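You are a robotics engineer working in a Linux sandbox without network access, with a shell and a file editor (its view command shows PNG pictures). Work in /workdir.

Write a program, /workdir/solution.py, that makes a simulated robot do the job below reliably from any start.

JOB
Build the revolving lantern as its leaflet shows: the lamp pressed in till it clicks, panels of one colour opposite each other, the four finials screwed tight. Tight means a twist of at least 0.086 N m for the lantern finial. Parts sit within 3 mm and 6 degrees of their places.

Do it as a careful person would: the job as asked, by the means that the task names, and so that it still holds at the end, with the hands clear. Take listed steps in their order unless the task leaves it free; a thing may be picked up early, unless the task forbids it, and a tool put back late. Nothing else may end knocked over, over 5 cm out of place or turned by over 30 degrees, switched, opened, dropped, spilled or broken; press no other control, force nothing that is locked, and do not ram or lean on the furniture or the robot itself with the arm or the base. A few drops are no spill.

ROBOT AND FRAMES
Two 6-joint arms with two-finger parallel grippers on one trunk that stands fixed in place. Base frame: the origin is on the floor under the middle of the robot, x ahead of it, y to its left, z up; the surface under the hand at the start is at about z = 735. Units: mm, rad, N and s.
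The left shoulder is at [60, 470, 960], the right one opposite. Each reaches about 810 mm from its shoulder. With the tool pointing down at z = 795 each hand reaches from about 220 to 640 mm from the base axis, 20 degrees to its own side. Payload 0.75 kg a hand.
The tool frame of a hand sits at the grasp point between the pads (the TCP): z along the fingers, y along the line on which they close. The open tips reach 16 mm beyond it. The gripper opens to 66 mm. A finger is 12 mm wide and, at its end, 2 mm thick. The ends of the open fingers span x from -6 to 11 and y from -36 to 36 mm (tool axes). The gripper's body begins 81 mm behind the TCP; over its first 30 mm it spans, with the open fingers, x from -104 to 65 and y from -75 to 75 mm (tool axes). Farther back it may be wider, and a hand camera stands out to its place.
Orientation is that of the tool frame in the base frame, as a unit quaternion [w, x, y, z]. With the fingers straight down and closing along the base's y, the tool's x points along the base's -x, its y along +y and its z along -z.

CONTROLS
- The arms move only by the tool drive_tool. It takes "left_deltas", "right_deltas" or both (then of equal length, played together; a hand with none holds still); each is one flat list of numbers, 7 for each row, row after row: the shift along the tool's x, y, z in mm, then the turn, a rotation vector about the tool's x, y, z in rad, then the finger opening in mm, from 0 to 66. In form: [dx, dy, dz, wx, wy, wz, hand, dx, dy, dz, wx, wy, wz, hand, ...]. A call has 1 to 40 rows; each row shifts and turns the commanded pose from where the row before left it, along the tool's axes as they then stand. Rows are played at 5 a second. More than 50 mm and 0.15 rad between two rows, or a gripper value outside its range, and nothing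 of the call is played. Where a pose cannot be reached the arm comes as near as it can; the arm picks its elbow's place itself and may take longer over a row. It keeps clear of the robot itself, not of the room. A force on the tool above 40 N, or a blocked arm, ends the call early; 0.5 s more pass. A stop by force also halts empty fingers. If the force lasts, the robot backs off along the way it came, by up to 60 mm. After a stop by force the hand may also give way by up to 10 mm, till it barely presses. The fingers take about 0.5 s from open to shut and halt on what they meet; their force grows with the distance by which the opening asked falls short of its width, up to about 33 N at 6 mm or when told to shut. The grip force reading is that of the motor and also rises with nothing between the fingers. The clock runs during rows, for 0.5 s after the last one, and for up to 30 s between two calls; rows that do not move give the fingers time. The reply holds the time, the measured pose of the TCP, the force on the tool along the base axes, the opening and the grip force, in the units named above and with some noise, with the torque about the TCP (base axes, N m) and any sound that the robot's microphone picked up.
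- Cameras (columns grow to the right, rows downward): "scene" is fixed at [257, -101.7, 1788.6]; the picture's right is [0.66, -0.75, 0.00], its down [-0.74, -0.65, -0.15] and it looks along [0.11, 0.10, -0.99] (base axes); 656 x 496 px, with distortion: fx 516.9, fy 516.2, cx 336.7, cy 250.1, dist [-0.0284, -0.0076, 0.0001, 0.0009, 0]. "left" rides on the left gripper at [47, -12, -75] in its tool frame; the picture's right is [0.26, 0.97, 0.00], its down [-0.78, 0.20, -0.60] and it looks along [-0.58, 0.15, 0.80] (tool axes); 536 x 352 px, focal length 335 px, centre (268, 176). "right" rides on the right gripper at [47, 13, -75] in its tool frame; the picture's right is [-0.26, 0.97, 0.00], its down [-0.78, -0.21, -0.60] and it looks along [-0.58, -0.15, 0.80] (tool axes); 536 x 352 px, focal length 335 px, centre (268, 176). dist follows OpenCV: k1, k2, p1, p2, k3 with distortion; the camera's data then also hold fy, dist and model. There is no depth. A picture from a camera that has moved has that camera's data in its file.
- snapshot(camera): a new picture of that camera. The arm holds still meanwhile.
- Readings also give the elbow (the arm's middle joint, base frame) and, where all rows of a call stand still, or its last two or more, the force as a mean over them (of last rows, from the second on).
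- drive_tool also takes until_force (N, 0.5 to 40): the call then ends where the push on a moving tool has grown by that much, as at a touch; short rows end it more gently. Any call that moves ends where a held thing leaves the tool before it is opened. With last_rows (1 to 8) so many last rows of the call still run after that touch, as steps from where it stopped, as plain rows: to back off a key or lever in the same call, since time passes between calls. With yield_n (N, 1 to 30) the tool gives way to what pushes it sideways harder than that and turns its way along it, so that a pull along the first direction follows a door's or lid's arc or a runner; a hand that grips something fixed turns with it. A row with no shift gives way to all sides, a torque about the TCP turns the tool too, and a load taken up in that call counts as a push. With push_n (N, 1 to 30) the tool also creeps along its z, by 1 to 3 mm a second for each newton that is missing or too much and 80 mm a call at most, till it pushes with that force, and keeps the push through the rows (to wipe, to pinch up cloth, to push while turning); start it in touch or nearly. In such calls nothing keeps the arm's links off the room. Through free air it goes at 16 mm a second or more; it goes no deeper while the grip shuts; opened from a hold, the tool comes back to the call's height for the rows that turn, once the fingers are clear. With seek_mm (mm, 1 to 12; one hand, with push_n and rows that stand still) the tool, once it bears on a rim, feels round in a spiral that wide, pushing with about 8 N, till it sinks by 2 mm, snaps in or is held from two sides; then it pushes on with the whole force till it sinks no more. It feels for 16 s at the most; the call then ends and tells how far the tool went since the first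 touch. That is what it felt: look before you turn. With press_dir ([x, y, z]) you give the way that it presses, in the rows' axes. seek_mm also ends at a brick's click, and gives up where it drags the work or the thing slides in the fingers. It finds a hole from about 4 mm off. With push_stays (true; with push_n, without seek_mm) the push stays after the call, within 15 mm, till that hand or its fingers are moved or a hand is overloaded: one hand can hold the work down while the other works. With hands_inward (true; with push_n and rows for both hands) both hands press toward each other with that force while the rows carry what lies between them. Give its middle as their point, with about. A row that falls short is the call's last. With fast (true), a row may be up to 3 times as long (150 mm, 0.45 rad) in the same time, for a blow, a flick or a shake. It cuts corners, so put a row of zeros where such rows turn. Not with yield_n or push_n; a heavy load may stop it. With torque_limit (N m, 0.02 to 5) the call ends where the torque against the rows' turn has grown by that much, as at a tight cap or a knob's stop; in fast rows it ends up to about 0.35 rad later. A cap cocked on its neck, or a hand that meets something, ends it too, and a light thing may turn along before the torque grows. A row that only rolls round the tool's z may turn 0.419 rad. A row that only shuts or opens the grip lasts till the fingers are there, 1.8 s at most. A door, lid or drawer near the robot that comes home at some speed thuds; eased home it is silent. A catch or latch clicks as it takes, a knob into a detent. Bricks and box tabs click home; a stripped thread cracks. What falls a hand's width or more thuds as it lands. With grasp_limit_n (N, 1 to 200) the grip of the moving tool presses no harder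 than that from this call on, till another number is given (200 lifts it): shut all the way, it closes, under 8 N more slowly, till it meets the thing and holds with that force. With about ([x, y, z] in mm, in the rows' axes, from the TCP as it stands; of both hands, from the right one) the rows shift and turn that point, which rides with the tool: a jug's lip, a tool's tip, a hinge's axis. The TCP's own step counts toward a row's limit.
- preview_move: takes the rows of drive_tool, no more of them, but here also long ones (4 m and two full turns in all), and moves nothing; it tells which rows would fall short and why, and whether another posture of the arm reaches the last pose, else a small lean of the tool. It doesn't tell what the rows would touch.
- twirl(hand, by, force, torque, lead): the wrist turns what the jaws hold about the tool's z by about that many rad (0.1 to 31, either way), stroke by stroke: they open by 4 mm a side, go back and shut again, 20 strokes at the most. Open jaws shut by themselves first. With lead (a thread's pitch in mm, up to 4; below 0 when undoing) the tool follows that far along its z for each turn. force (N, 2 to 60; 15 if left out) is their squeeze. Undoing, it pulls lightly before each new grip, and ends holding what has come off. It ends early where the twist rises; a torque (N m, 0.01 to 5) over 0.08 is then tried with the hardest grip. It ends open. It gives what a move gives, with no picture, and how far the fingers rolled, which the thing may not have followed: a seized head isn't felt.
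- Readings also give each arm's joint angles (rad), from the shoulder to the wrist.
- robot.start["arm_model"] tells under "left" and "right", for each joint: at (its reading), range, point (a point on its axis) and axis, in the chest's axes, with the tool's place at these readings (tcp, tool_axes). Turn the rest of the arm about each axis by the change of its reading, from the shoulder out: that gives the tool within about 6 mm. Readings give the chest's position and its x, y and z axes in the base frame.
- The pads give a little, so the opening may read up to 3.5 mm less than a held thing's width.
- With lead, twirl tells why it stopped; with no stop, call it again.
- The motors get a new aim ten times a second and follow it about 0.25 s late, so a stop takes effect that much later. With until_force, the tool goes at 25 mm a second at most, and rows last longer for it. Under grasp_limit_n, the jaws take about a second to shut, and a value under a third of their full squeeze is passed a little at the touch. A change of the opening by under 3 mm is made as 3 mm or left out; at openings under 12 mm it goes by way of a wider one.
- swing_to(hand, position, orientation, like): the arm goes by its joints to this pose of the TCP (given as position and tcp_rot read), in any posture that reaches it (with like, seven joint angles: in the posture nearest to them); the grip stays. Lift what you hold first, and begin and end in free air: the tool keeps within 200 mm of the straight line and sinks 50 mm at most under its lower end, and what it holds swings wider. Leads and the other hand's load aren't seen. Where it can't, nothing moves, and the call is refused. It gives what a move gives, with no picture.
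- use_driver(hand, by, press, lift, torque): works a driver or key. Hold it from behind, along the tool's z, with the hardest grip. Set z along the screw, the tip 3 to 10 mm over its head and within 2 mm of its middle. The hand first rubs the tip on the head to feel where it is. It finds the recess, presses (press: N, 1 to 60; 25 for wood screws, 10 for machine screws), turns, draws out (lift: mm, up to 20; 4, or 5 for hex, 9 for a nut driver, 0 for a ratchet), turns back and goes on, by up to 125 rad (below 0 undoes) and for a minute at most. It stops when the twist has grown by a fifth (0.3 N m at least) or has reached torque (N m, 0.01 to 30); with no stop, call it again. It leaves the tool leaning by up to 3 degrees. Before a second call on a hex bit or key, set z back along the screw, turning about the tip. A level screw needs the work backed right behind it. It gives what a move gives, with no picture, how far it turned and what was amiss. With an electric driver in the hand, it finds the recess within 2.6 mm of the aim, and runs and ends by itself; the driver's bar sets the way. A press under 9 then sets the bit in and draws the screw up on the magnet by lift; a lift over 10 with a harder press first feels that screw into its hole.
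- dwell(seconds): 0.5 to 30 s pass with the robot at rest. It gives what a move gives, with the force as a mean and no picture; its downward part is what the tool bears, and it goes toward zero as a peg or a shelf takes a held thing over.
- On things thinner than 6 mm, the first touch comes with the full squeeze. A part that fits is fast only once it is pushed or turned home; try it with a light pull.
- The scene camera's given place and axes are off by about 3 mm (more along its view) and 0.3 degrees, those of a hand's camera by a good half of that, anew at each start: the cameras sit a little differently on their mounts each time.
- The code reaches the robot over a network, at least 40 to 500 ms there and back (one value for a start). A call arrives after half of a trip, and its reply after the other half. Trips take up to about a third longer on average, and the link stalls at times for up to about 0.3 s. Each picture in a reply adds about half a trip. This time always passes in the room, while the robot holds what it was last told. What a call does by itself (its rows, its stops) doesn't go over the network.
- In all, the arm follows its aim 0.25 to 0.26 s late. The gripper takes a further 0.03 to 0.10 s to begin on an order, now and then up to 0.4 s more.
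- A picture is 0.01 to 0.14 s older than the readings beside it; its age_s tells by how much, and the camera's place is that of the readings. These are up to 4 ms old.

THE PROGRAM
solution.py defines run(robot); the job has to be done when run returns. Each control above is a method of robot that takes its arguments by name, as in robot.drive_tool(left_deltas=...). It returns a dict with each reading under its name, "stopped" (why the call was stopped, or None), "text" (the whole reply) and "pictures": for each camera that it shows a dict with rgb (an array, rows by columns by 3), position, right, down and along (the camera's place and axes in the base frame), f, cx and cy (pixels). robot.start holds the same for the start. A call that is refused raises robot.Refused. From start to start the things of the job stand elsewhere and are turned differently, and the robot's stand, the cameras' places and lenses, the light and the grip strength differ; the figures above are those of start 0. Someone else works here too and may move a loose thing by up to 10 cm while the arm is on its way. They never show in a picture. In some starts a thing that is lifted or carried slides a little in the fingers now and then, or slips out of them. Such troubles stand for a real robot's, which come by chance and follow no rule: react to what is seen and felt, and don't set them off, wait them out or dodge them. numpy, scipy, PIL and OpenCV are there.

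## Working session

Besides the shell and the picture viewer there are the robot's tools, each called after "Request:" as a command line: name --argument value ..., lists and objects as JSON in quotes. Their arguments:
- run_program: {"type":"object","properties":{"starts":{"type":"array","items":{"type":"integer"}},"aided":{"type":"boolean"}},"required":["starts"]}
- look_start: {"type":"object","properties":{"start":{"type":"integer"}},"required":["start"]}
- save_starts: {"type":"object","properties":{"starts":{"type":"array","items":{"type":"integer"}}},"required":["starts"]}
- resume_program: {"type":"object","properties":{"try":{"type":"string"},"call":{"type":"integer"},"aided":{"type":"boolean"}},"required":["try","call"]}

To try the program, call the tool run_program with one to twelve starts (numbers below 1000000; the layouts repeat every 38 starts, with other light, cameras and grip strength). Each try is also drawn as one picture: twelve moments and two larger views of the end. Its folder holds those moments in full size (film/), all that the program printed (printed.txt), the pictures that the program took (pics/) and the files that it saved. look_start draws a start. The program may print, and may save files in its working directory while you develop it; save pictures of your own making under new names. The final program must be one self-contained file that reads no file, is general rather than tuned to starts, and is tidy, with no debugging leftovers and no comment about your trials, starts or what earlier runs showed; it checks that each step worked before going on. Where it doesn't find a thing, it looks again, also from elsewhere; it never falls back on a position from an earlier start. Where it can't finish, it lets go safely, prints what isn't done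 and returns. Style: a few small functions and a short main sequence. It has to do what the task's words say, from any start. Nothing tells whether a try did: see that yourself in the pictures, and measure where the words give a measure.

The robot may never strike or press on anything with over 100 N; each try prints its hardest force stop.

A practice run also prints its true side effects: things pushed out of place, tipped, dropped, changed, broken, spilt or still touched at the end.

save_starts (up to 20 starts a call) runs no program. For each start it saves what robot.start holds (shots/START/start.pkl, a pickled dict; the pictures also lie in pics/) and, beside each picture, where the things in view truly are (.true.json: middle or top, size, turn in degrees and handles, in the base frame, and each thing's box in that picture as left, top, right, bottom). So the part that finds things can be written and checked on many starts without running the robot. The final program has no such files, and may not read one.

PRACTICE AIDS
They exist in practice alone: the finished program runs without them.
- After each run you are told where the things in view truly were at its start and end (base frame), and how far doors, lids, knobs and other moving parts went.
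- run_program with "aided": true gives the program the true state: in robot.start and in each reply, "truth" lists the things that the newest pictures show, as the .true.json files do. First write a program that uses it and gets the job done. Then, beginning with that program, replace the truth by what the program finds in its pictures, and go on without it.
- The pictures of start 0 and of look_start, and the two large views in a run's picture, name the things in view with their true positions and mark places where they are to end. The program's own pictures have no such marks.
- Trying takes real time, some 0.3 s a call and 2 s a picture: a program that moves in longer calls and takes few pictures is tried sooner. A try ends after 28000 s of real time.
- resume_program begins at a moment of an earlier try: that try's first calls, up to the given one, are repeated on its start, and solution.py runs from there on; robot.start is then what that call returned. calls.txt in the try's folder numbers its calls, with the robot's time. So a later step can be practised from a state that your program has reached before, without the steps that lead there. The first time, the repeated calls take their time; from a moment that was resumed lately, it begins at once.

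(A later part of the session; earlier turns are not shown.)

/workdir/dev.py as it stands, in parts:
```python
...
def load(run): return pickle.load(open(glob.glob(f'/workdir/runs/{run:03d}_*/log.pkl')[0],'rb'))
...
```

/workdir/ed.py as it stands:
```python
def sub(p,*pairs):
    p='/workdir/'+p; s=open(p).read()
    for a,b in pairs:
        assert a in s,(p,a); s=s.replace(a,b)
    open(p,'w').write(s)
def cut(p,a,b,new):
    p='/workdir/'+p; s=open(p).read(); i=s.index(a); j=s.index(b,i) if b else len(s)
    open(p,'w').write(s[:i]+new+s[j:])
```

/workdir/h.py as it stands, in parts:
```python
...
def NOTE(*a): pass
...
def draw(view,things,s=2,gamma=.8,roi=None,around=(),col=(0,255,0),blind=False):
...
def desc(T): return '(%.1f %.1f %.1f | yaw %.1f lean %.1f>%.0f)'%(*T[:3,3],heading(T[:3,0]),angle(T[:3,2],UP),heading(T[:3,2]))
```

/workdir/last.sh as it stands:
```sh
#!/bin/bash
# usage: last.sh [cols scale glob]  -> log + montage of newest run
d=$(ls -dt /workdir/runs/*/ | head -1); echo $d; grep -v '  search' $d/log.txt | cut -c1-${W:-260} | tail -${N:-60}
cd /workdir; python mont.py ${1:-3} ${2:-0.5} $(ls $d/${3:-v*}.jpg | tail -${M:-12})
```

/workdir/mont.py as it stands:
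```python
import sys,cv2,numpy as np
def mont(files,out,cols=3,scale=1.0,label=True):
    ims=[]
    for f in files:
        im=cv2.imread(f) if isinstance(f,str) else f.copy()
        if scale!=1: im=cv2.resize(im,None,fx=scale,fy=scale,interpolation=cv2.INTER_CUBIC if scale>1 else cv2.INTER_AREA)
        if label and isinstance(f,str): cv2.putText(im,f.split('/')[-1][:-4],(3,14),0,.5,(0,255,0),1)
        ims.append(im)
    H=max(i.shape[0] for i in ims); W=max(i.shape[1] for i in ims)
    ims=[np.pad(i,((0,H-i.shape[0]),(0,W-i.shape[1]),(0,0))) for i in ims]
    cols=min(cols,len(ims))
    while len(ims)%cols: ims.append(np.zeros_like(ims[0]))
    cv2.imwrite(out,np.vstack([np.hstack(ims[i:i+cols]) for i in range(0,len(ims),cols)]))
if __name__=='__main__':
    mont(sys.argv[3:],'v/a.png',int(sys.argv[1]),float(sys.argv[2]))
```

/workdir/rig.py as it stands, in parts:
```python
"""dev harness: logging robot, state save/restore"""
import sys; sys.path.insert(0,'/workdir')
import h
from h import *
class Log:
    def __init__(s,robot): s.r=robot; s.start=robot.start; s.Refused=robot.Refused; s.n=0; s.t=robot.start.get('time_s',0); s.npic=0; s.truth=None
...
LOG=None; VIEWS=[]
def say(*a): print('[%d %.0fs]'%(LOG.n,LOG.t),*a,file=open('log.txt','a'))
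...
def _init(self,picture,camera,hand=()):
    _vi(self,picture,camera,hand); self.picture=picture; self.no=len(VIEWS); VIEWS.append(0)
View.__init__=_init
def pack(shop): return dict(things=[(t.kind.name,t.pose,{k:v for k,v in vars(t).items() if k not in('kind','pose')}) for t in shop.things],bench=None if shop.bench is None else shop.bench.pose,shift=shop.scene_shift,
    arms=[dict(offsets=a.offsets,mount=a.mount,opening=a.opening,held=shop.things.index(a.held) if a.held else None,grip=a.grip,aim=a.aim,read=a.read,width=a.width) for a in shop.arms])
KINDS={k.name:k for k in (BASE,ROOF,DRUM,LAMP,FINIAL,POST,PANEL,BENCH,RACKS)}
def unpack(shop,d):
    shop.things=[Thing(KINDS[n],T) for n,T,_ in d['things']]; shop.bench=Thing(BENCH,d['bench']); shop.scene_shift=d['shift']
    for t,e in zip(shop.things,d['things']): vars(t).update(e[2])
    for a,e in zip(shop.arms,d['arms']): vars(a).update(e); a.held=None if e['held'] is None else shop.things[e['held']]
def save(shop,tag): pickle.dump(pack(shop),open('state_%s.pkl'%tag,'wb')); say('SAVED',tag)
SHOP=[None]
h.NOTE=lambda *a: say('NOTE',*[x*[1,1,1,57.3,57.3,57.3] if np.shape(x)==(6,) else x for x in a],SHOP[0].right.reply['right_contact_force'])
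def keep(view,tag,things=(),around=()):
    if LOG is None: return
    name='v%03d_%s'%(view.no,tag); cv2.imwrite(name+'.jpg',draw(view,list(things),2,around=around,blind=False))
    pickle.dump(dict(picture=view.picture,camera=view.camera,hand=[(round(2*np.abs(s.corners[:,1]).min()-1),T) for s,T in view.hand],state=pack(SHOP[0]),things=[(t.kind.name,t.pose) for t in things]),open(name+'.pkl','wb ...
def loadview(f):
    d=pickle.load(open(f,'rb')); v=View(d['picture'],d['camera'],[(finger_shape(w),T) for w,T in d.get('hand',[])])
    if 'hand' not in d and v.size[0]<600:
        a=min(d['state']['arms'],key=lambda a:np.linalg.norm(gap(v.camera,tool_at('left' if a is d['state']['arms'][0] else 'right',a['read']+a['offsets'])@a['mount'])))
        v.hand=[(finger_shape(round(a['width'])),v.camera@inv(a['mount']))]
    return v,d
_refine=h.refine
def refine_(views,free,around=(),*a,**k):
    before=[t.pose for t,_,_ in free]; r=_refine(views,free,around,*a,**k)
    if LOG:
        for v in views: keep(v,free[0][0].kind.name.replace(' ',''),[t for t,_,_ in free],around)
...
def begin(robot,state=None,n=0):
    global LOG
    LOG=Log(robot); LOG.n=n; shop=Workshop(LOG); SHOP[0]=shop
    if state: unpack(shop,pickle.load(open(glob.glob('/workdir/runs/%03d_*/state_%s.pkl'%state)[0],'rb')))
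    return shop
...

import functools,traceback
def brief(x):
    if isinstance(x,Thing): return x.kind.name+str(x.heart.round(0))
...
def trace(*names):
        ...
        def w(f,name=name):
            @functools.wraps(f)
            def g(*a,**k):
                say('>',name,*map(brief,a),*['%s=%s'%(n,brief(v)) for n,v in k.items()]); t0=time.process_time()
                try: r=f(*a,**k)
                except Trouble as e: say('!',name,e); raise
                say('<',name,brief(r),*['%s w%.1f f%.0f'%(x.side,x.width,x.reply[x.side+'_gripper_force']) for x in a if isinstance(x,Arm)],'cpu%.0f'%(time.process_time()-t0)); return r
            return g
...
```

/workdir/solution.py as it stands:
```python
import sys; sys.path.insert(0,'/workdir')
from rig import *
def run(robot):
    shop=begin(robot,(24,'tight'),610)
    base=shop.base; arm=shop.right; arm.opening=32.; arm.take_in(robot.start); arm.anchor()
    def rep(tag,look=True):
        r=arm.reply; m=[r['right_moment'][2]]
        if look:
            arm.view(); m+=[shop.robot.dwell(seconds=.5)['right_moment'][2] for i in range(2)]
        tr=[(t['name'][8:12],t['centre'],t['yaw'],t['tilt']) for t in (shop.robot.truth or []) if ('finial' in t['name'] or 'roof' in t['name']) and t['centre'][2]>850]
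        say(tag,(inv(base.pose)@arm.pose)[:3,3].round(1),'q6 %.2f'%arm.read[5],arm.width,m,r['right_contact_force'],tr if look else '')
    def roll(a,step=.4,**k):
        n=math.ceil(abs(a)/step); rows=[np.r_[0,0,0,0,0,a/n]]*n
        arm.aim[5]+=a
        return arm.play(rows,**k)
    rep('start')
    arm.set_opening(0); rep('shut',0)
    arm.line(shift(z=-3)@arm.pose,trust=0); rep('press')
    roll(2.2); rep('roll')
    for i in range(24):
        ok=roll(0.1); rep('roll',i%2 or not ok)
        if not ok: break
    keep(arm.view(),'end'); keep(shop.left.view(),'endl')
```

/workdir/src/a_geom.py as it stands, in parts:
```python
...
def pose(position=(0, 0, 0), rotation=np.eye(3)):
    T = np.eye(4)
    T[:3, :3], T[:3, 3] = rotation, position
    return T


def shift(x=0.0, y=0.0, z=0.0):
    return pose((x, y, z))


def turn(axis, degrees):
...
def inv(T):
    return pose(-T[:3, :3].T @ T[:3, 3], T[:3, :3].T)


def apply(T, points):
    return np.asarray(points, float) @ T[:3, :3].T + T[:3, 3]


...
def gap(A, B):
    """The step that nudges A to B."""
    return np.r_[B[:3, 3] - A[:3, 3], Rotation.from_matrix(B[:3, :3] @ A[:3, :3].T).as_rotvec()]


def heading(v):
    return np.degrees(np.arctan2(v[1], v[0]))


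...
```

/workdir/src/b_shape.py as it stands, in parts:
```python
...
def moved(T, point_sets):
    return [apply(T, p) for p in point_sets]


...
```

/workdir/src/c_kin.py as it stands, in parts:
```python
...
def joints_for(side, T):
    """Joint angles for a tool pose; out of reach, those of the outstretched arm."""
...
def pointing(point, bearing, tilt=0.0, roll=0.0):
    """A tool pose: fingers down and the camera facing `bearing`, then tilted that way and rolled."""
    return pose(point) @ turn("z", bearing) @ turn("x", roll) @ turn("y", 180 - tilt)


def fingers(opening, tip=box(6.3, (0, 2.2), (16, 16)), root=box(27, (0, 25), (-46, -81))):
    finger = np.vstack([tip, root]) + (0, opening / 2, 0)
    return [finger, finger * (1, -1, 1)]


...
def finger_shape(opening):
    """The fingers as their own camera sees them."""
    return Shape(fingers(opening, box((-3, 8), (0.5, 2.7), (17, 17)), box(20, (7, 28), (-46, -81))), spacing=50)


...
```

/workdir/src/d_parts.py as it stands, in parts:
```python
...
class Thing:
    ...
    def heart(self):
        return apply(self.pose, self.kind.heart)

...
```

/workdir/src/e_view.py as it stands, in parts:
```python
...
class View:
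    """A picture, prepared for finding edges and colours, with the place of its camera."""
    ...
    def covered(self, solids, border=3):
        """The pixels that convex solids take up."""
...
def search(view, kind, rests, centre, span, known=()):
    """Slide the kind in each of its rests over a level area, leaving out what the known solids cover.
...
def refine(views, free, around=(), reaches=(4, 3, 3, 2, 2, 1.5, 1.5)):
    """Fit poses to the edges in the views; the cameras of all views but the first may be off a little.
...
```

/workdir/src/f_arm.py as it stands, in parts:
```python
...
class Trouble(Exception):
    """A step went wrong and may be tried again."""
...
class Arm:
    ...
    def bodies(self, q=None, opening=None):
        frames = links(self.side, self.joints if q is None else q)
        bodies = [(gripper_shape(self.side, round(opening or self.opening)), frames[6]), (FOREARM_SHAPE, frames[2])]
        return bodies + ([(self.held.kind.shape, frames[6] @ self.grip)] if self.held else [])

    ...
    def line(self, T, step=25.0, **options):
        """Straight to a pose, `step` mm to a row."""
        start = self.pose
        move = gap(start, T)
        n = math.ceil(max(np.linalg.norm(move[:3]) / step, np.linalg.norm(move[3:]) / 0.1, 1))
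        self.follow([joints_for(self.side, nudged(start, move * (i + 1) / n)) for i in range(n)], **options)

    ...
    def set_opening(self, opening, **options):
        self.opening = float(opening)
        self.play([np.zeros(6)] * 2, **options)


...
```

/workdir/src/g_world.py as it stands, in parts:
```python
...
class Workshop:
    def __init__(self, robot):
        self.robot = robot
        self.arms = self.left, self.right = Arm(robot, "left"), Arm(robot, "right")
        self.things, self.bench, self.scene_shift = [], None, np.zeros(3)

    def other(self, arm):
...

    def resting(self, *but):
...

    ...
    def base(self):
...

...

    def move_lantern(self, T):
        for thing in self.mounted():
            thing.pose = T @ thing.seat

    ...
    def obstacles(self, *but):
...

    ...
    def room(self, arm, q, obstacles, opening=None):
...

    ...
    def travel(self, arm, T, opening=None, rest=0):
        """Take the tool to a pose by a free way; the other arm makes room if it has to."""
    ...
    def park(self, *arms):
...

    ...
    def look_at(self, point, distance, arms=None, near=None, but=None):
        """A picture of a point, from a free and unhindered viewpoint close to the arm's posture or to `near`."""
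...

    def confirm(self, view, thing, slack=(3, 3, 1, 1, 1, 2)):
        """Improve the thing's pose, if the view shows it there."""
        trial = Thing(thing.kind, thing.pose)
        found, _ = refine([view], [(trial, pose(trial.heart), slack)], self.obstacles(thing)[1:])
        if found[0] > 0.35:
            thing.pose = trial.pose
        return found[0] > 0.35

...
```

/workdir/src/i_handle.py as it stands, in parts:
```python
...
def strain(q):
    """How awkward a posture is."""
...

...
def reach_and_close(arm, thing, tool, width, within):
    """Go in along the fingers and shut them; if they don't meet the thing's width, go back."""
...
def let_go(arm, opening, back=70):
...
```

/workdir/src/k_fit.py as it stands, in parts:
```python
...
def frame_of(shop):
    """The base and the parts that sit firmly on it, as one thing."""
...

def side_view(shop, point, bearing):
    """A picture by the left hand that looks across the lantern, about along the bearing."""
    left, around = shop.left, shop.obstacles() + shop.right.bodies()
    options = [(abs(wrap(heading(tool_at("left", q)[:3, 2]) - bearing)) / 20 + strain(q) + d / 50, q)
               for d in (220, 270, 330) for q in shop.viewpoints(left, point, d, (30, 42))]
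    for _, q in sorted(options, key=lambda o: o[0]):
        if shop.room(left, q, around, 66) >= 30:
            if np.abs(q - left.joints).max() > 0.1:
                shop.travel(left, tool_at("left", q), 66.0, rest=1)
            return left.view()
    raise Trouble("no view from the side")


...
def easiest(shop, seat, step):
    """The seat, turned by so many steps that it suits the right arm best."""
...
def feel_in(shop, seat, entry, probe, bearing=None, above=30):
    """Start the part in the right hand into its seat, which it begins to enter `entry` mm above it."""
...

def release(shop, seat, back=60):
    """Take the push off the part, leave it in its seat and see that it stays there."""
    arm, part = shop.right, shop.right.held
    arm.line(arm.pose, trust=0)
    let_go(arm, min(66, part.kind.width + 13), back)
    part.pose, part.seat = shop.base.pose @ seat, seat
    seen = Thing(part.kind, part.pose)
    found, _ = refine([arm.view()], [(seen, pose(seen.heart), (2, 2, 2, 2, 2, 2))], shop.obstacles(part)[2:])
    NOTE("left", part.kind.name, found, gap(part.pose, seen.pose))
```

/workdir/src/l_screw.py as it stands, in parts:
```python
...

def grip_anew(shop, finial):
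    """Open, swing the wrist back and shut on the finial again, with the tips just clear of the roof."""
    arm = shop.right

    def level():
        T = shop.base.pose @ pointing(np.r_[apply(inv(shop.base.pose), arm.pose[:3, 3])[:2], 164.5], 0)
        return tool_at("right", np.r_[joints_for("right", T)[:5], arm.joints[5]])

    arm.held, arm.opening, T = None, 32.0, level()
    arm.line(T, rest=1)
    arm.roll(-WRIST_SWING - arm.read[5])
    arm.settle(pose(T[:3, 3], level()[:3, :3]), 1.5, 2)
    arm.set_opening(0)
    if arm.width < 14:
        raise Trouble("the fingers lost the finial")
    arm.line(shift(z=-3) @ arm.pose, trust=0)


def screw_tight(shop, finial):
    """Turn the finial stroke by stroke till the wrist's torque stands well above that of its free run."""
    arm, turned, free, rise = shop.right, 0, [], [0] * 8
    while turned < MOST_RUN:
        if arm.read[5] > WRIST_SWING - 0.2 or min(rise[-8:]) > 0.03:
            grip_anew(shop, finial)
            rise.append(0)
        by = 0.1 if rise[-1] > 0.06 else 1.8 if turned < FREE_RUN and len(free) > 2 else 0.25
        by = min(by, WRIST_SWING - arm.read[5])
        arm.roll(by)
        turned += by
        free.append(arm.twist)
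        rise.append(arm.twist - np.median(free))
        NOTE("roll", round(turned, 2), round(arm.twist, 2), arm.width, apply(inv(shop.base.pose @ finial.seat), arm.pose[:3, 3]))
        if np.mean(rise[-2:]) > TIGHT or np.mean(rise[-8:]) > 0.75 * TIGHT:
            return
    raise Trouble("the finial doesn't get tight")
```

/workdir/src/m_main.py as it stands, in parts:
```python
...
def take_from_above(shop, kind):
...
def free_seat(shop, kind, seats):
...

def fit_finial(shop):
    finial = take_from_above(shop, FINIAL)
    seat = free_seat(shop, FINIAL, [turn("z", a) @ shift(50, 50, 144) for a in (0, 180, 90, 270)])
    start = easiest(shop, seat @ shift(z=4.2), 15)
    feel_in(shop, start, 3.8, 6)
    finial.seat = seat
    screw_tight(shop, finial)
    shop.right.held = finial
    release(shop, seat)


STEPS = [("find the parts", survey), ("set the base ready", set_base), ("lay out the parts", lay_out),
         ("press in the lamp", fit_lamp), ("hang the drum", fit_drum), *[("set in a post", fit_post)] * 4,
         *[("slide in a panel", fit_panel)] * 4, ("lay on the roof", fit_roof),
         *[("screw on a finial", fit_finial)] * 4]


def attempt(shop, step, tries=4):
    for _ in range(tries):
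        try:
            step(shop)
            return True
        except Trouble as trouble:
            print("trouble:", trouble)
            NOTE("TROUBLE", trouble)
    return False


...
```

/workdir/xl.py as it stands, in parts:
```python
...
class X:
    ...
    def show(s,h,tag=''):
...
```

```bash
cd /workdir; df -h . | tail -1; du -sh runs; ls runs/021_start3/pics | head -5; python - <<'E'
import sys; sys.path.insert(0,'/workdir')
from ed import *
cut('src/m_main.py','def fit_finial(','STEPS =','''def start_finial(shop):
    finial = take_from_above(shop, FINIAL)
    seat = free_seat(shop, FINIAL, [turn("z", a) @ shift(50, 50, 144) for a in (0, 180, 90, 270)])
    feel_in(shop, easiest(shop, seat @ shift(z=4.2), 15), 3.8, 6)
    shop.mount(finial, seat)


def tighten_finial(shop):
    finial, arm = shop.newest, shop.right
    if arm.held is not finial:
        come_back_to(shop, finial)
    arm.held = None
    screw_tight(shop)
    arm.opening = 32.0
    arm.line(arm.pose, rest=1)
    arm.line(arm.pose @ shift(z=-60))
    check_seated(shop, finial)


''')
sub('src/m_main.py',('*[("screw on a finial", fit_finial)] * 4]','*[("put a finial on", start_finial), ("screw a finial tight", tighten_finial)] * 4]'),
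('''            NOTE("TROUBLE", trouble)
''','''            NOTE("TROUBLE", trouble)
            back_off(shop)
'''),
('''def attempt(''','''def back_off(shop):
    """After trouble: empty hands open and draw back, and a hand that holds a part lifts it."""
    for arm in shop.arms[::-1]:
        if shop.room(arm, arm.joints, shop.obstacles() + shop.other(arm).bodies()) < 12:
            with contextlib.suppress(Trouble):
                if not arm.held:
                    arm.set_opening(min(66, max(arm.width + 14, 32)))
                arm.line(shift(z=40) @ arm.pose if arm.held else arm.pose @ shift(z=-50), step=12)


def attempt('''))
sub('src/a_geom.py',("import functools\n","import contextlib\nimport functools\n"))
sub('src/g_world.py',("self.things, self.bench, self.scene_shift = [], None, np.zeros(3)","self.things, self.bench, self.newest, self.scene_shift = [], None, None, np.zeros(3)"),
("    def move_lantern(","""    def mount(self, thing, seat):
        thing.seat, thing.pose, self.newest = seat, self.base.pose @ seat, thing

    def move_lantern("""))
cut('src/k_fit.py','def release(',None,'''def check_seated(shop, part):
    seen = Thing(part.kind, part.pose)
    found, _ = refine([shop.right.view()], [(seen, pose(seen.heart), (2, 2, 2, 2, 2, 2))], shop.obstacles(part)[2:])
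    NOTE("left", part.kind.name, found, gap(part.pose, seen.pose))


def release(shop, seat, back=60):
    """Take the push off the part, leave it in its seat and see that it stays there."""
    arm, part = shop.right, shop.right.held
    arm.line(arm.pose, trust=0)
    let_go(arm, min(66, part.kind.width + 13), back)
    shop.mount(part, seat)
    check_seated(shop, part)
''')
sub('src/l_screw.py',("grip_anew(shop, finial)","grip_anew(shop)"),("def screw_tight(shop, finial)","def screw_tight(shop)"),("shop.base.pose @ finial.seat","shop.base.pose @ shop.newest.seat"),
("    arm.held, arm.opening, T = None, 32.0, level()","    arm.opening, T = 32.0, level()"),
("def screw_tight(",'''def come_back_to(shop, finial):
    """Take hold of a finial that is on its stud already."""
    arm = shop.right
    find_lantern(shop)
    grips = [finial.pose @ pointing((0, 0, 20.5), bearing) for bearing in range(0, 360, 15)]
    tool = min(grips, key=lambda T: strain(joints_for("right", T)))
    shop.travel(arm, tool @ shift(z=-50), 32.0, rest=1)
    seen = Thing(FINIAL, finial.pose @ shift(z=2))
    if not shop.confirm(arm.view(), seen, (3, 3, 2, 1, 1, 1), finial):
        raise Trouble("the finial isn't on its stud")
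    reach_and_close(arm, finial, pose((seen.heart - finial.heart) * (1, 1, 0)) @ tool, FINIAL.width, 1)
    arm.line(shift(z=-3) @ arm.pose, trust=0)


def screw_tight('''))
sub('src/g_world.py',("slack=(3, 3, 1, 1, 1, 2)):","slack=(3, 3, 1, 1, 1, 2), *but):"),("self.obstacles(thing)[1:])","self.obstacles(thing, *but)[1:])"))
sub('src/k_fit.py',("def side_view(",'''def find_lantern(shop):
    """Measure where the lantern stands, with a free hand; if it has been moved, hunt for it."""
    (lantern, parts), before, things = frame_of(shop), shop.base.pose, shop.things
    arms = [arm for arm in shop.arms[::-1] if not arm.held][:1]
    for distance, span in ((330, 30), (480, 140)):
        view = shop.look_at(apply(before, (0, 0, 80)), distance, arms or None)
        lantern.pose = search(view, lantern.kind, lantern.kind.rests, before[:3, 3], span)[0][1]
        lantern.pose = lantern.pose @ turn("z", 90 * round(heading((inv(lantern.pose) @ before)[:3, 0]) / 90))
        found, _ = refine([view], [(lantern, pose(lantern.heart), (5, 5, 1, 0.5, 0.5, 4))],
                          [t.body for t in shop.resting(*parts) if t.seat is None])
        if found[0] > 0.45:
            return shop.move_lantern(lantern.pose)
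    raise Trouble("the lantern wasn't found")


def side_view('''))
cut('rig.py','def pack(','KINDS=','''def pack(shop): return dict(n=LOG.n,newest=shop.things.index(shop.newest) if shop.newest else None,things=[(t.kind.name,t.pose,{k:v for k,v in vars(t).items() if k not in('kind','pose')}) for t in shop.things],bench=None if shop.bench is None else shop.bench.pose,shift=shop.scene_shift,
    arms=[dict(offsets=a.offsets,mount=a.mount,opening=a.opening,held=shop.things.index(a.held) if a.held else None,grip=a.grip,aim=a.aim,read=a.read,width=a.width) for a in shop.arms])
''')
sub('rig.py',("    for t,e in zip(shop.things,d['things']): vars(t).update(e[2])\n","    for t,e in zip(shop.things,d['things']): vars(t).update(e[2])\n    if d.get('newest') is not None: shop.newest=shop.things[d['newest']]\n"),
("self.no=len(VIEWS); VIEWS.append(0)","self.no=LOG.n if LOG else 0"))
cut('rig.py','def keep(','_refine=','''def keep(view,tag,things=(),around=()):
    if LOG is None: return
    os.makedirs('v',exist_ok=True); name='v/%04d_%s'%(view.no,tag)
    pickle.dump(dict(picture={k:v for k,v in view.picture.items() if k!='rgb'},png=cv2.imencode('.jpg',view.picture['rgb'],[1,97,cv2.IMWRITE_JPEG_SAMPLING_FACTOR,cv2.IMWRITE_JPEG_SAMPLING_FACTOR_444])[1],camera=view.camera,hand=[(round(2*np.abs(s.corners[:,1]).min()-1),T) for s,T in view.hand],state=pack(SHOP[0]),things=[(t.kind.name,t.pose) for t in things]),open(name+'.pkl','wb'))
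class R0: start=pickle.load(open('/workdir/shots/0/start.pkl','rb'))
def loadview(f):
    d=pickle.load(open(f,'rb')); d['picture']['rgb']=cv2.imdecode(d['png'],1)
    v=View(d['picture'],d['camera'],[(finger_shape(w),T) for w,T in d['hand']])
    for s,T in v.hand: v.blind|=v.covered(moved(T,fingers(d['hand'][0][0],root=box(27,(4,32),(-46,-50)))),2)
    shop=Workshop(R0)
    if d['state']['bench'] is not None: unpack(shop,d['state'])
    things=[Thing(frame_of(shop)[0].kind if n=='lantern' else KINDS[n],T) for n,T in d['things']]
    return v,shop,things
''')
open('rig.py','a').write('''
def drive(robot,resume=None,until=99):
    """resume=(run,start,step index)"""
    global LOG
    shop=begin(robot); k=0
    if resume:
        d=pickle.load(open('/workdir/runs/%03d_start%d/state_%d.pkl'%resume,'rb')); unpack(shop,d); LOG.n=d['n']; k=resume[2]
    trace('pick','next_move','plan_base_move','plan_passing')
    f=h.fit_arms
    def fa(*a):
        r=f(*a); FA[:]=[desc(r[0]),r[1].round(1)]; return r
    h.fit_arms=fa
    try:
        while k<min(until,len(STEPS)):
            say('=== STEP',k,STEPS[k][0],'cpu',round(time.process_time()))
            ok=attempt(shop,STEPS[k][1])
            if k==0: say('cal',*FA,[np.degrees(a.offsets).round(1) for a in shop.arms],[(t.kind.name,t.heart.round()) for t in shop.things[8:]])
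            if not ok: say('FAILED',STEPS[k][0]); break
            k+=1; save(shop,k)
        if k>=len(STEPS): shop.park(*shop.arms); say('DONE')
    except Exception:
        say('CRASH',traceback.format_exc())
FA=[]
''')
open('show.py','w').write('''from rig import *
# usage: show.py run cols scale first last [glob]  -> v/a.png
d=sorted(glob.glob('/workdir/runs/%s*/'%sys.argv[1]))[-1]; cols,scale=int(sys.argv[2]),float(sys.argv[3])
want=[[int(x) for x in a.split('-')] for a in sys.argv[4].split(',')]
fs=[f for f in sorted(glob.glob(d+'v/*%s*.pkl'%(sys.argv[5] if len(sys.argv)>5 else ''))) if any(w[0]<=int(f.split('/')[-1][:4])<=w[-1] for w in want)][-16:]
ims=[]
for f in fs:
    v,shop,things=loadview(f); im=draw(v,things,2); im=cv2.resize(im,None,fx=scale,fy=scale,interpolation=cv2.INTER_AREA); cv2.putText(im,f.split('/')[-1][:-4],(3,14),0,.5,(0,255,0),1); ims.append(im)
mont(ims,'/workdir/v/a.png',cols)
''')
open('last.sh','w').write('''#!/bin/bash
# usage: last.sh run-prefix [grep -v pattern]; env N W
d=$(ls -dt /workdir/runs/$1*/ | head -1); echo $d; grep -Ev "${2:-  search|  fit|NOTE roll|SAVED}" $d/log.txt | cut -c1-${W:-220} | tail -${N:-60}
''')
open('solution.py','w').write('''import sys; sys.path.insert(0,'/workdir')
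from rig import *
def run(robot): drive(robot)
''')
E
python -c "import rig"
```

```text
/dev/vda        252G  1.9G   80G   3% /
320M	runs
543_right.json
543_right.png
546_right.json
546_right.png
548_right.json
```

Request:
run_program --starts '[0,1]'

```text
start 0: the program ran to its end; ended at 756 s after 401 calls; force stops 0; side effects: none; picture: runs/026_start0/film.png
truly, at the start (base frame, mm): lantern base middle [438.0, -57.0, 759.0], turned 101.0 degrees; lantern drum middle [302.0, -241.0, 775.0], turned -69.0 degrees; lantern post middle [314.0, 205.0, 815.0], turned -88.0 degrees; lantern post middle [316.0, 155.0, 815.0], turned -88.0 degrees; lantern post middle [317.0, 105.0, 815.0], turned -88.0 degrees; lantern post middle [319.0, 55.0, 815.0], turned -88.0 degrees; red lantern panel middle [419.0, 148.0, 795.0], turned -88.0 degrees; yellow lantern panel middle [515.0, 151.0, 795.0], turned -88.0 degrees; red lantern panel middle [467.0, 150.0, 795.0], turned -88.0 degrees; yellow lantern panel middle [563.0, 152.0, 795.0], turned -88.0 degrees; lantern roof middle [555.0, -274.0, 760.0], turned 97.0 degrees; spindle lamp middle [371.0, 122.0, 758.0], turned -115.0 degrees; lantern finial middle [350.0, -174.0, 753.0], turned 50.0 degrees; lantern finial middle [617.0, -156.0, 753.0], turned 111.0 degrees; lantern finial middle [614.0, -111.0, 753.0], turned 147.0 degrees; lantern work board middle [557.0, -33.0, 749.0], turned -88.0 degrees
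truly, at the end (base frame, mm): lantern base middle [348.0, -210.0, 759.0], turned 91.0 degrees; lantern drum middle [347.0, -210.0, 827.0], turned -28.0 degrees; lantern post middle [397.0, -158.0, 826.0], turned -179.0 degrees; lantern post middle [297.0, -161.0, 826.0], turned -89.0 degrees; lantern post middle [299.0, -261.0, 826.0], turned 2.0 degrees; lantern post middle [319.0, 55.0, 815.0], turned -88.0 degrees; red lantern panel middle [418.0, 148.0, 795.0], turned -88.0 degrees; yellow lantern panel middle [514.0, 151.0, 795.0], turned -88.0 degrees; red lantern panel middle [466.0, 150.0, 795.0], turned -88.0 degrees; yellow lantern panel middle [562.0, 153.0, 795.0], turned -88.0 degrees; lantern roof middle [558.0, -275.0, 760.0], turned 97.0 degrees; lantern finial middle [413.0, -562.0, 747.0], turned -110.0 degrees; lantern finial middle [433.0, -411.0, 747.0], turned 17.0 degrees; lantern finial middle [405.0, -337.0, 747.0], turned -132.0 degrees; lantern finial middle [413.0, -613.0, 747.0], turned -139.0 degrees; lantern work board middle [557.0, -33.0, 749.0], turned -88.0 degrees
trouble: the drum isn't where it was
for now: no way to take the lamp
trouble: the post sticks above its seat
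trouble: no way to pass the post from hand to hand
trouble: no way to pass the post from hand to hand
trouble: no way to pass the post from hand to hand
trouble: no way to pass the post from hand to hand

start 1: the program ran to its end; ended at 342 s after 180 calls; force stops 1, the hardest at 40 N; side effects: lantern base is still touched; picture: runs/026_start1/film.png
truly, at the start (base frame, mm): lantern base middle [532.0, -6.0, 759.0], turned -92.0 degrees; lantern drum middle [304.0, -284.0, 773.0], turned 125.0 degrees; lantern post middle [378.0, 246.0, 815.0], turned -92.0 degrees; lantern post middle [376.0, 196.0, 815.0], turned -92.0 degrees; lantern post middle [374.0, 146.0, 815.0], turned -92.0 degrees; lantern post middle [372.0, 96.0, 815.0], turned -92.0 degrees; red lantern panel middle [479.0, 182.0, 795.0], turned -92.0 degrees; yellow lantern panel middle [574.0, 177.0, 795.0], turned -92.0 degrees; red lantern panel middle [527.0, 179.0, 795.0], turned -92.0 degrees; yellow lantern panel middle [622.0, 175.0, 795.0], turned -92.0 degrees; lantern roof middle [533.0, -255.0, 760.0], turned -42.0 degrees; spindle lamp middle [456.0, 94.0, 758.0], turned 7.0 degrees; lantern finial middle [382.0, -209.0, 753.0], turned -10.0 degrees; lantern finial middle [427.0, -87.0, 753.0], turned 88.0 degrees; lantern finial middle [650.0, -64.0, 753.0], turned 43.0 degrees; lantern finial middle [334.0, 44.0, 753.0], turned 3.0 degrees
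truly, at the end (base frame, mm): lantern base middle [418.0, -565.0, 1030.0], turned -106.0 degrees; lantern drum middle [420.0, -465.0, 766.0], turned 119.0 degrees; lantern post middle [378.0, 246.0, 815.0], turned -92.0 degrees; lantern post middle [376.0, 196.0, 815.0], turned -92.0 degrees; lantern post middle [374.0, 146.0, 815.0], turned -92.0 degrees; lantern post middle [372.0, 96.0, 815.0], turned -92.0 degrees; red lantern panel middle [479.0, 182.0, 795.0], turned -92.0 degrees; yellow lantern panel middle [574.0, 177.0, 795.0], turned -92.0 degrees; red lantern panel middle [527.0, 179.0, 795.0], turned -92.0 degrees; yellow lantern panel middle [622.0, 175.0, 795.0], turned -92.0 degrees; lantern roof middle [334.0, -619.0, 751.0], turned 30.0 degrees; spindle lamp middle [456.0, 94.0, 758.0], turned 6.0 degrees; lantern finial middle [413.0, -546.0, 747.0], turned 39.0 degrees; lantern finial middle [427.0, -87.0, 753.0], turned 88.0 degrees; lantern finial middle [650.0, -64.0, 753.0], turned 43.0 degrees; lantern finial middle [334.0, 44.0, 753.0], turned 3.0 degrees
trouble: the right arm was stopped: stopped in row 5 (right hand): the force on the tool passed its limit at 40 N (the readings are from after the stop); the commanded pose is now the measured one
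trouble: the base wasn't found
trouble: the base wasn't found
trouble: the base wasn't found
```

```bash
cd /workdir; ls -dt runs/* | head -3
```

```text
runs/026_start0
runs/026_start1
runs/025_start3
```

```bash
cd /workdir; N=200 W=200 ./last.sh 026_start0 "  search|  fit|NOTE roll|SAVED|< pick|> next"; ls -l --time-style=full-iso runs/026_start*/log.txt runs/026_start*/solution.py
```

```text
/workdir/runs/026_start0/
[0 0s] === STEP 0 find the parts cpu 1
[31 90s] cal (434.4 -57.8 744.0 | yaw 10.9 lean 0.1>-26) [1.1 1.7 1.7 0.6 1.6 1.1 1.4 2.3 1.6 1.3 1.  1.1] [array([ 0.1,  0.1, -0.1, -0.2,  1.3, -1.9]), array([ 1.5,  0.2,  0. , -4. ,  0.6,  4.3])] [(
[31 90s] === STEP 1 set the base ready cpu 26
[33 100s] < next_move (G(right [ 298.4 -241.9  797.5] tilt0 w54), (431.7 -488.2 735.0 | yaw 0.0 lean 0.0>0)) cpu0
[33 100s] > pick  drum[ 298. -242.  791.] G(right [ 298.4 -241.9  797.5] tilt0 w54)
[35 102s] ! pick the drum isn't where it was
[35 102s] NOTE TROUBLE the drum isn't where it was [3.8, 4.4, -1.4]
[41 110s] < next_move (G(right [ 360.3 -253.6  797. ] tilt0 w54), (431.7 -488.2 735.0 | yaw 0.0 lean 0.0>0)) cpu0
[41 110s] > pick  drum[ 360. -254.  791.] G(right [ 360.3 -253.6  797. ] tilt0 w54)
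[54 131s] < next_move None cpu0
[56 135s] < next_move (G(right [ 276.5 -150.4  762. ] tilt0 w18), (421.0 -415.6 744.3 | yaw 15.0 lean 90.0>15)) cpu0
[56 135s] > pick  finial[ 276. -150.  752.] G(right [ 276.5 -150.4  762. ] tilt0 w18)
[69 158s] < next_move (G(right [ 435.7 -409.7  752.8] tilt45 w18), (429.7 -413.3 735.0 | yaw -135.0 lean 0.0>0)) cpu0
[69 158s] > pick  finial[ 427. -412.  744.] G(right [ 435.7 -409.7  752.8] tilt45 w18)
[85 185s] < next_move None cpu0
[87 192s] < next_move (G(right [ 351.5 -177.4  762. ] tilt0 w18), (400.0 -561.6 744.3 | yaw -15.0 lean 90.0>-15)) cpu0
[87 192s] > pick  finial[ 352. -177.  752.] G(right [ 351.5 -177.4  762. ] tilt0 w18)
[100 219s] < next_move (G(right [ 415.2 -565.9  752.8] tilt45 w18), (408.6 -563.9 735.0 | yaw 45.0 lean 0.0>0)) cpu0
[100 219s] > pick  finial[ 406. -564.  744.] G(right [ 415.2 -565.9  752.8] tilt45 w18)
[114 247s] < next_move None cpu0
[116 253s] > plan_base_move  base[434. -58. 766.]
[116 253s] < plan_base_move (G(right [ 443.9 -107.2  778.8] tilt0 w14), (342.1 -214.4 744.1 | yaw 1.5 lean 0.0>153)) cpu0
[116 253s] > pick  base[434. -58. 766.] G(right [ 443.9 -107.2  778.8] tilt0 w14)
[129 277s] === STEP 2 lay out the parts cpu 34
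[131 281s] < next_move None cpu0
[133 283s] < next_move None cpu0
[135 288s] < next_move None cpu0
[137 292s] < next_move None cpu0
[139 295s] < next_move (G(right [ 610.5 -165.9  763. ] tilt30 w18), (401.3 -616.2 744.3 | yaw 15.0 lean 90.0>15)) cpu0
[139 295s] > pick  finial[ 611. -160.  752.] G(right [ 610.5 -165.9  763. ] tilt30 w18)
[155 326s] < next_move (G(right [ 406.4 -614.3  753. ] tilt0 w18), (419.7 -365.6 744.3 | yaw 15.0 lean 90.0>15)) cpu0
[155 326s] > pick  finial[ 406. -614.  743.] G(right [ 406.4 -614.3  753. ] tilt0 w18)
[169 350s] < next_move (G(right [ 436.8 -362.2  752.8] tilt45 w18), (402.7 -339.0 735.0 | yaw 75.0 lean 0.0>0)) cpu0
[169 350s] > pick  finial[ 428. -365.  744.] G(right [ 436.8 -362.2  752.8] tilt45 w18)
[185 379s] < next_move None cpu0
[187 386s] < next_move (G(right [ 603.6 -106.3  761.8] tilt45 w18), (410.0 -613.9 735.0 | yaw 15.0 lean 0.0>0)) cpu0
[187 386s] > pick  finial[ 613. -104.  753.] G(right [ 603.6 -106.3  761.8] tilt45 w18)
[203 417s] < next_move None cpu0
[205 421s] ! next_move no way to take the lamp
[207 436s] NOTE yellow 169 0.0 [-5.7, 3.3, 1.1]
[207 436s] NOTE yellow 169 0.0 [-5.7, 3.3, 1.1]
[207 436s] NOTE yellow 169 0.81578225 [-5.7, 3.3, 1.1]
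[207 436s] NOTE yellow 169 0.9466889 [-5.7, 3.3, 1.1]
[207 436s] === STEP 3 press in the lamp cpu 51
[209 442s] < next_move (G(right [355.6  83.1 765.1] tilt46 w9), (354.6 -617.9 749.0 | yaw -75.0 lean 90.0>-75)) cpu2
[209 442s] > pick  lamp[377. 148. 758.] G(right [355.6  83.1 765.1] tilt46 w9)
[227 485s] < next_move (G(right [ 381.6 -645.2  753. ] tilt45 w28), (379.4 -438.5 735.0 | yaw -135.0 lean 0.0>0)) cpu0
[227 485s] > pick  lamp[ 383. -641.  749.] G(right [ 381.6 -645.2  753. ] tilt45 w28)
[240 511s] < next_move None cpu0
[240 511s] > pick  lamp[ 379. -438.  757.] G(right [ 379.1 -438.1  769.7] tilt0 w28)
[251 532s] NOTE peck (0, 0) [ 0.15 -0.16  0.12 -0.2   0.15 -0.36] [0.3, 0.3, 3.1]
[252 533s] NOTE press 0 [-0.   -0.2   1.02 -0.08 -0.04 -0.23] [1.8, 0.2, 5.8]
[253 534s] NOTE press 2 [-0.05 -0.18  0.8   0.08 -0.08 -0.22] [-2.3, -3.0, 8.6]
[254 535s] NOTE press 4 [ 0.05 -0.08  0.7   0.08 -0.08 -0.22] [-5.0, -5.8, 13.3]
[255 536s]   >> drive_tool {'heard': 'snap'}
[255 536s] NOTE press 6 [ 0.07 -0.18 -0.28 -0.08 -0.03 -0.22] [-3.7, -5.0, 15.4]
[259 540s] NOTE left lamp [0.57] [ 0.16  0.92  0.53  0.77  0.05 -0.04] [-1.4, -0.4, -3.0]
[259 540s] === STEP 4 hang the drum cpu 56
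[261 544s] < next_move None cpu0
[261 544s] > pick  drum[ 430. -487.  781.] G(right [ 430.1 -487.   787.5] tilt0 w54)
[274 566s] NOTE peck (0, 0) [ 2.44  2.08  3.82  0.2  -0.19  0.22] [0.7, 0.4, 8.1]
[275 567s] NOTE seated [ 2.91  2.3   2.02  0.4  -0.46  0.18] [1.5, 1.0, 7.1]
[279 571s] NOTE left drum [0.63] [ 2.16  2.62  2.96 -0.27  1.39  0.11] [-0.4, -0.5, -3.0]
[279 571s] === STEP 5 set in a post cpu 57
[279 571s] > plan_passing  post[311. 205. 816.] ((0.0 0.0 98.0 | yaw -0.0 lean 180.0>180), (0.0 0.0 98.0 | yaw 90.0 lean 180.0>180), (0.0 0.0 98.0 | yaw -90.0 lean 180.0>180), (0.0 0.0 98.0 | yaw 180.
[279 571s] < plan_passing (G(left [310.6 210.3 814.6] tilt68 w16), (0.0 0.0 98.0 | yaw -0.0 lean 180.0>180), (330.0 -60.0 900.0 | yaw -135.0 lean 0.0>0)) cpu0
[279 571s] > pick  post[311. 205. 816.] G(left [310.6 210.3 814.6] tilt68 w16)
[300 606s] NOTE peck (0, 0) [-0.8  -0.24 -4.14 -0.18  0.39 -0.07] [-2.5, -1.6, 0.9]
[301 607s] NOTE seated [ 0.46  0.84  0.36  0.11 -0.03 -0.1 ] [0.5, -0.2, 14.5]
[305 611s] NOTE left post [0.8] [-0.32  0.18 -0.63 -0.    0.05 -0.22] [0.6, -1.2, -3.5]
[305 611s] === STEP 6 set in a post cpu 58
[305 611s] > plan_passing  post[312. 155. 816.] ((0.0 0.0 98.0 | yaw -0.0 lean 180.0>180), (0.0 0.0 98.0 | yaw -90.0 lean 180.0>180), (0.0 0.0 98.0 | yaw 90.0 lean 180.0>180), (0.0 0.0 98.0 | yaw 180.
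[305 611s] < plan_passing (G(left [312.  160.3 814.6] tilt68 w16), (0.0 0.0 98.0 | yaw -0.0 lean 180.0>180), (330.0 -60.0 900.0 | yaw -135.0 lean 0.0>0)) cpu0
[305 611s] > pick  post[312. 155. 816.] G(left [312.  160.3 814.6] tilt68 w16)
[327 651s] NOTE peck (0, 0) [-0.03  0.21 -0.03 -0.03  0.29 -0.02] [0.5, 1.2, 2.0]
[328 652s] NOTE seated [-0.22  0.47 -0.08 -0.04  0.09 -0.05] [-0.8, -1.3, 13.4]
[332 656s] NOTE left post [0.83] [-0.   -0.58 -0.24 -0.02 -0.56 -0.2 ] [1.0, 0.2, -2.9]
[332 656s] === STEP 7 set in a post cpu 59
[332 656s] > plan_passing  post[314. 105. 816.] ((0.0 0.0 98.0 | yaw 180.0 lean 180.0>180), (0.0 0.0 98.0 | yaw -90.0 lean 180.0>180), (0.0 0.0 98.0 | yaw 90.0 lean 180.0>180), (0.0 0.0 98.0 | yaw -0.
[332 656s] < plan_passing (G(left [313.5 110.3 814.5] tilt68 w16), (0.0 0.0 98.0 | yaw 180.0 lean 180.0>180), (340.0 -130.0 900.0 | yaw -30.0 lean 0.0>0)) cpu0
[332 656s] > pick  post[314. 105. 816.] G(left [313.5 110.3 814.5] tilt68 w16)
[357 707s] NOTE peck (0, 0) [-0.91  0.32 -0.17 -0.05  0.21  0.15] [-0.3, 0.0, 2.6]
[358 709s] NOTE seated [ 2.6   1.75  8.29  0.73 -0.74  0.12] [-6.0, -3.6, 29.2]
[361 712s] NOTE seated [ 2.92  1.88  6.51  0.55 -1.13  0.34] [-4.4, -5.6, 24.9]
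[364 715s] NOTE seated [ 2.84  1.41  3.98  0.63 -0.68  0.1 ] [-5.7, -4.3, 28.2]
[366 716s] NOTE TROUBLE the post sticks above its seat [0.1, -0.9, -4.4]
[372 724s] NOTE peck (0, 0) [ 2.03  0.27  5.81  0.54 -0.86 -0.04] [0.0, -1.9, 13.0]
[375 727s] NOTE peck (0, 0) [ 4.07  1.95  6.54  0.71 -0.99  0.14] [1.7, 0.5, 12.6]
[378 731s] NOTE peck (0, 0) [ 4.23  2.32  6.63  0.47 -1.06  0.33] [1.6, -1.6, 15.1]
[381 734s] NOTE peck (np.float64(1.3), np.float64(0.0)) [ 6.45  1.97  6.2   0.38 -0.86  0.27] [0.4, -0.9, 13.2]
[384 737s] NOTE peck (np.float64(-1.3), np.float64(1.5920408388915593e-16)) [ 1.35  2.2   4.97  0.34 -0.89  0.39] [-0.7, -0.8, 11.2]
[387 740s] NOTE peck (np.float64(7.960204194457797e-17), np.float64(1.3)) [ 3.38  3.78  6.11  0.29 -0.77  0.1 ] [-0.1, -1.7, 9.8]
[390 744s] NOTE peck (np.float64(-2.3880612583373386e-16), np.float64(-1.3)) [ 5.6   1.91  7.33  0.57 -0.94  0.18] [0.0, -0.9, 15.3]
[393 747s] NOTE peck (np.float64(0.9192388155425119), np.float64(0.9192388155425117)) [ 5.12  3.6   7.1   0.48 -0.9   0.23] [0.0, -1.4, 12.1]
[396 751s] NOTE peck (np.float64(-0.919238815542512), np.float64(-0.9192388155425117)) [-1.54  0.47  1.94  0.5  -0.04 -0.06] [1.2, -0.9, 2.1]
[397 752s] NOTE seated [-0.75  0.94  0.31  0.16 -0.22  0.09] [-2.8, -1.6, 6.7]
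[401 756s] NOTE left post [0.76] [-0.6   2.33  0.92  0.24  1.51 -0.07] [0.5, -1.1, -5.1]
[401 756s] === STEP 8 set in a post cpu 63
[401 756s] > plan_passing  post[315.  55. 816.] ((0.0 0.0 98.0 | yaw 90.0 lean 180.0>180), (0.0 0.0 98.0 | yaw 180.0 lean 180.0>180), (0.0 0.0 98.0 | yaw -0.0 lean 180.0>180), (0.0 0.0 98.0 | yaw -90.
[401 756s] ! plan_passing no way to pass the post from hand to hand
[401 756s] NOTE TROUBLE no way to pass the post from hand to hand [0.5, -1.1, -5.1]
[401 756s] > plan_passing  post[315.  55. 816.] ((0.0 0.0 98.0 | yaw 90.0 lean 180.0>180), (0.0 0.0 98.0 | yaw 180.0 lean 180.0>180), (0.0 0.0 98.0 | yaw -0.0 lean 180.0>180), (0.0 0.0 98.0 | yaw -90.
[401 756s] ! plan_passing no way to pass the post from hand to hand
[401 756s] NOTE TROUBLE no way to pass the post from hand to hand [0.5, -1.1, -5.1]
[401 756s] > plan_passing  post[315.  55. 816.] ((0.0 0.0 98.0 | yaw 90.0 lean 180.0>180), (0.0 0.0 98.0 | yaw 180.0 lean 180.0>180), (0.0 0.0 98.0 | yaw -0.0 lean 180.0>180), (0.0 0.0 98.0 | yaw -90.
[401 756s] ! plan_passing no way to pass the post from hand to hand
[401 756s] NOTE TROUBLE no way to pass the post from hand to hand [0.5, -1.1, -5.1]
[401 756s] > plan_passing  post[315.  55. 816.] ((0.0 0.0 98.0 | yaw 90.0 lean 180.0>180), (0.0 0.0 98.0 | yaw 180.0 lean 180.0>180), (0.0 0.0 98.0 | yaw -0.0 lean 180.0>180), (0.0 0.0 98.0 | yaw -90.
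[401 756s] ! plan_passing no way to pass the post from hand to hand
[401 756s] NOTE TROUBLE no way to pass the post from hand to hand [0.5, -1.1, -5.1]
[401 756s] FAILED set in a post
-rw-r--r-- 1 agent agent 26875 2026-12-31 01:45:55.678840754 +0000 runs/026_start0/log.txt
-rw-r--r-- 1 agent agent    89 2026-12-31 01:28:38.439013643 +0000 runs/026_start0/solution.py
-rw-r--r-- 1 agent agent 13960 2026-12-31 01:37:32.454288303 +0000 runs/026_start1/log.txt
-rw-r--r-- 1 agent agent    89 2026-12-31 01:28:38.875971735 +0000 runs/026_start1/solution.py
```

```bash
cd /workdir; N=200 W=200 ./last.sh 026_start1 "  search|  fit|NOTE roll|SAVED|< pick|> next"
```

```text
/workdir/runs/026_start1/
[0 0s] === STEP 0 find the parts cpu 1
[31 71s] cal (534.9 -3.6 744.0 | yaw 88.1 lean 0.0>-72) [1.1 0.8 0.7 1.1 1.4 0.7 1.  0.7 1.5 1.3 0.9 0.6] [array([ 1.1, -0.1,  0.1, -2.1,  0.2,  3.4]), array([ 0.5,  0.1, -0.1, -0.9, -1.4, -2.4])] [('
[31 71s] === STEP 1 set the base ready cpu 24
[33 80s] < next_move (G(right [ 310.  -291.1  787.1] tilt0 w54), (422.8 -472.9 735.0 | yaw 0.0 lean 0.0>0)) cpu0
[33 80s] > pick  drum[ 310. -291.  781.] G(right [ 310.  -291.1  787.1] tilt0 w54)
[46 96s] < next_move None cpu0
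[52 105s] < next_move (G(right [ 348.9 -167.5  762. ] tilt0 w18), (411.5 -543.3 744.3 | yaw -30.0 lean 90.0>-30)) cpu0
[52 105s] > pick  finial[ 349. -168.  752.] G(right [ 348.9 -167.5  762. ] tilt0 w18)
[66 129s] < next_move (G(right [ 426.6 -549.4  752.8] tilt45 w18), (419.3 -547.8 735.0 | yaw 30.0 lean 0.0>0)) cpu0
[66 129s] > pick  finial[ 419. -545.  744.] G(right [ 426.6 -549.4  752.8] tilt45 w18)
[80 157s] < next_move None cpu0
[82 160s] < next_move (G(right [ 537.4 -252.9  775.5] tilt0 w24), (340.9 -619.2 735.0 | yaw 120.0 lean 0.0>0)) cpu1
[82 160s] > pick  roof[ 537. -253.  769.] G(right [ 537.4 -252.9  775.5] tilt0 w24)
[96 183s] < next_move None cpu0
[102 194s] > plan_base_move  base[535.  -4. 766.]
[102 194s] < plan_base_move (G(right [485.   -5.4 778. ] tilt15 w14), (365.0 -190.8 744.1 | yaw 87.3 lean 0.0>168)) cpu0
[102 194s] > pick  base[535.  -4. 766.] G(right [485.   -5.4 778. ] tilt15 w14)
[111 204s]   >> drive_tool {'stopped': 'stopped in row 5 (right hand): the force on the tool passed its limit at 40 N (the readings are from after the stop); the commanded pose is now the measured one
[111 204s] NOTE TROUBLE the right arm was stopped: stopped in row 5 (right hand): the force on the tool passed its limit at 40 N (the readings are from after the stop); the commanded pose is now the m
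[112 205s]   >> drive_tool {'stops so far': '1, the hardest at 40 N'}
[113 207s]   >> drive_tool {'stops so far': '1, the hardest at 40 N'}
[115 210s]   >> drive_tool {'stops so far': '1, the hardest at 40 N'}
[117 215s]   >> drive_tool {'stops so far': '1, the hardest at 40 N'}
[119 221s]   >> drive_tool {'stops so far': '1, the hardest at 40 N'}
[121 224s]   >> drive_tool {'stops so far': '1, the hardest at 40 N'}
[123 228s]   >> drive_tool {'stops so far': '1, the hardest at 40 N'}
[125 232s]   >> drive_tool {'stops so far': '1, the hardest at 40 N'}
[127 238s]   >> drive_tool {'stops so far': '1, the hardest at 40 N'}
[129 241s]   >> drive_tool {'stops so far': '1, the hardest at 40 N'}
[131 244s]   >> drive_tool {'stops so far': '1, the hardest at 40 N'}
[133 248s]   >> drive_tool {'stops so far': '1, the hardest at 40 N'}
[134 248s] NOTE TROUBLE the base wasn't found [7.3, -0.6, -4.0]
[135 253s]   >> drive_tool {'stops so far': '1, the hardest at 40 N'}
[137 255s]   >> drive_tool {'stops so far': '1, the hardest at 40 N'}
[139 260s]   >> drive_tool {'stops so far': '1, the hardest at 40 N'}
[140 263s]   >> drive_tool {'stops so far': '1, the hardest at 40 N'}
[142 269s]   >> drive_tool {'stops so far': '1, the hardest at 40 N'}
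[144 272s]   >> drive_tool {'stops so far': '1, the hardest at 40 N'}
[146 276s]   >> drive_tool {'stops so far': '1, the hardest at 40 N'}
[148 280s]   >> drive_tool {'stops so far': '1, the hardest at 40 N'}
[150 284s]   >> drive_tool {'stops so far': '1, the hardest at 40 N'}
[152 288s]   >> drive_tool {'stops so far': '1, the hardest at 40 N'}
[154 291s]   >> drive_tool {'stops so far': '1, the hardest at 40 N'}
[156 295s]   >> drive_tool {'stops so far': '1, the hardest at 40 N'}
[157 295s] NOTE TROUBLE the base wasn't found [6.4, 0.2, -3.3]
[158 299s]   >> drive_tool {'stops so far': '1, the hardest at 40 N'}
[160 301s]   >> drive_tool {'stops so far': '1, the hardest at 40 N'}
[162 306s]   >> drive_tool {'stops so far': '1, the hardest at 40 N'}
[163 310s]   >> drive_tool {'stops so far': '1, the hardest at 40 N'}
[165 315s]   >> drive_tool {'stops so far': '1, the hardest at 40 N'}
[167 319s]   >> drive_tool {'stops so far': '1, the hardest at 40 N'}
[169 322s]   >> drive_tool {'stops so far': '1, the hardest at 40 N'}
[171 327s]   >> drive_tool {'stops so far': '1, the hardest at 40 N'}
[173 332s]   >> drive_tool {'stops so far': '1, the hardest at 40 N'}
[175 335s]   >> drive_tool {'stops so far': '1, the hardest at 40 N'}
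[177 338s]   >> drive_tool {'stops so far': '1, the hardest at 40 N'}
[179 342s]   >> drive_tool {'stops so far': '1, the hardest at 40 N'}
[180 342s] NOTE TROUBLE the base wasn't found [7.6, -1.0, -4.5]
[180 342s] FAILED set the base ready
```

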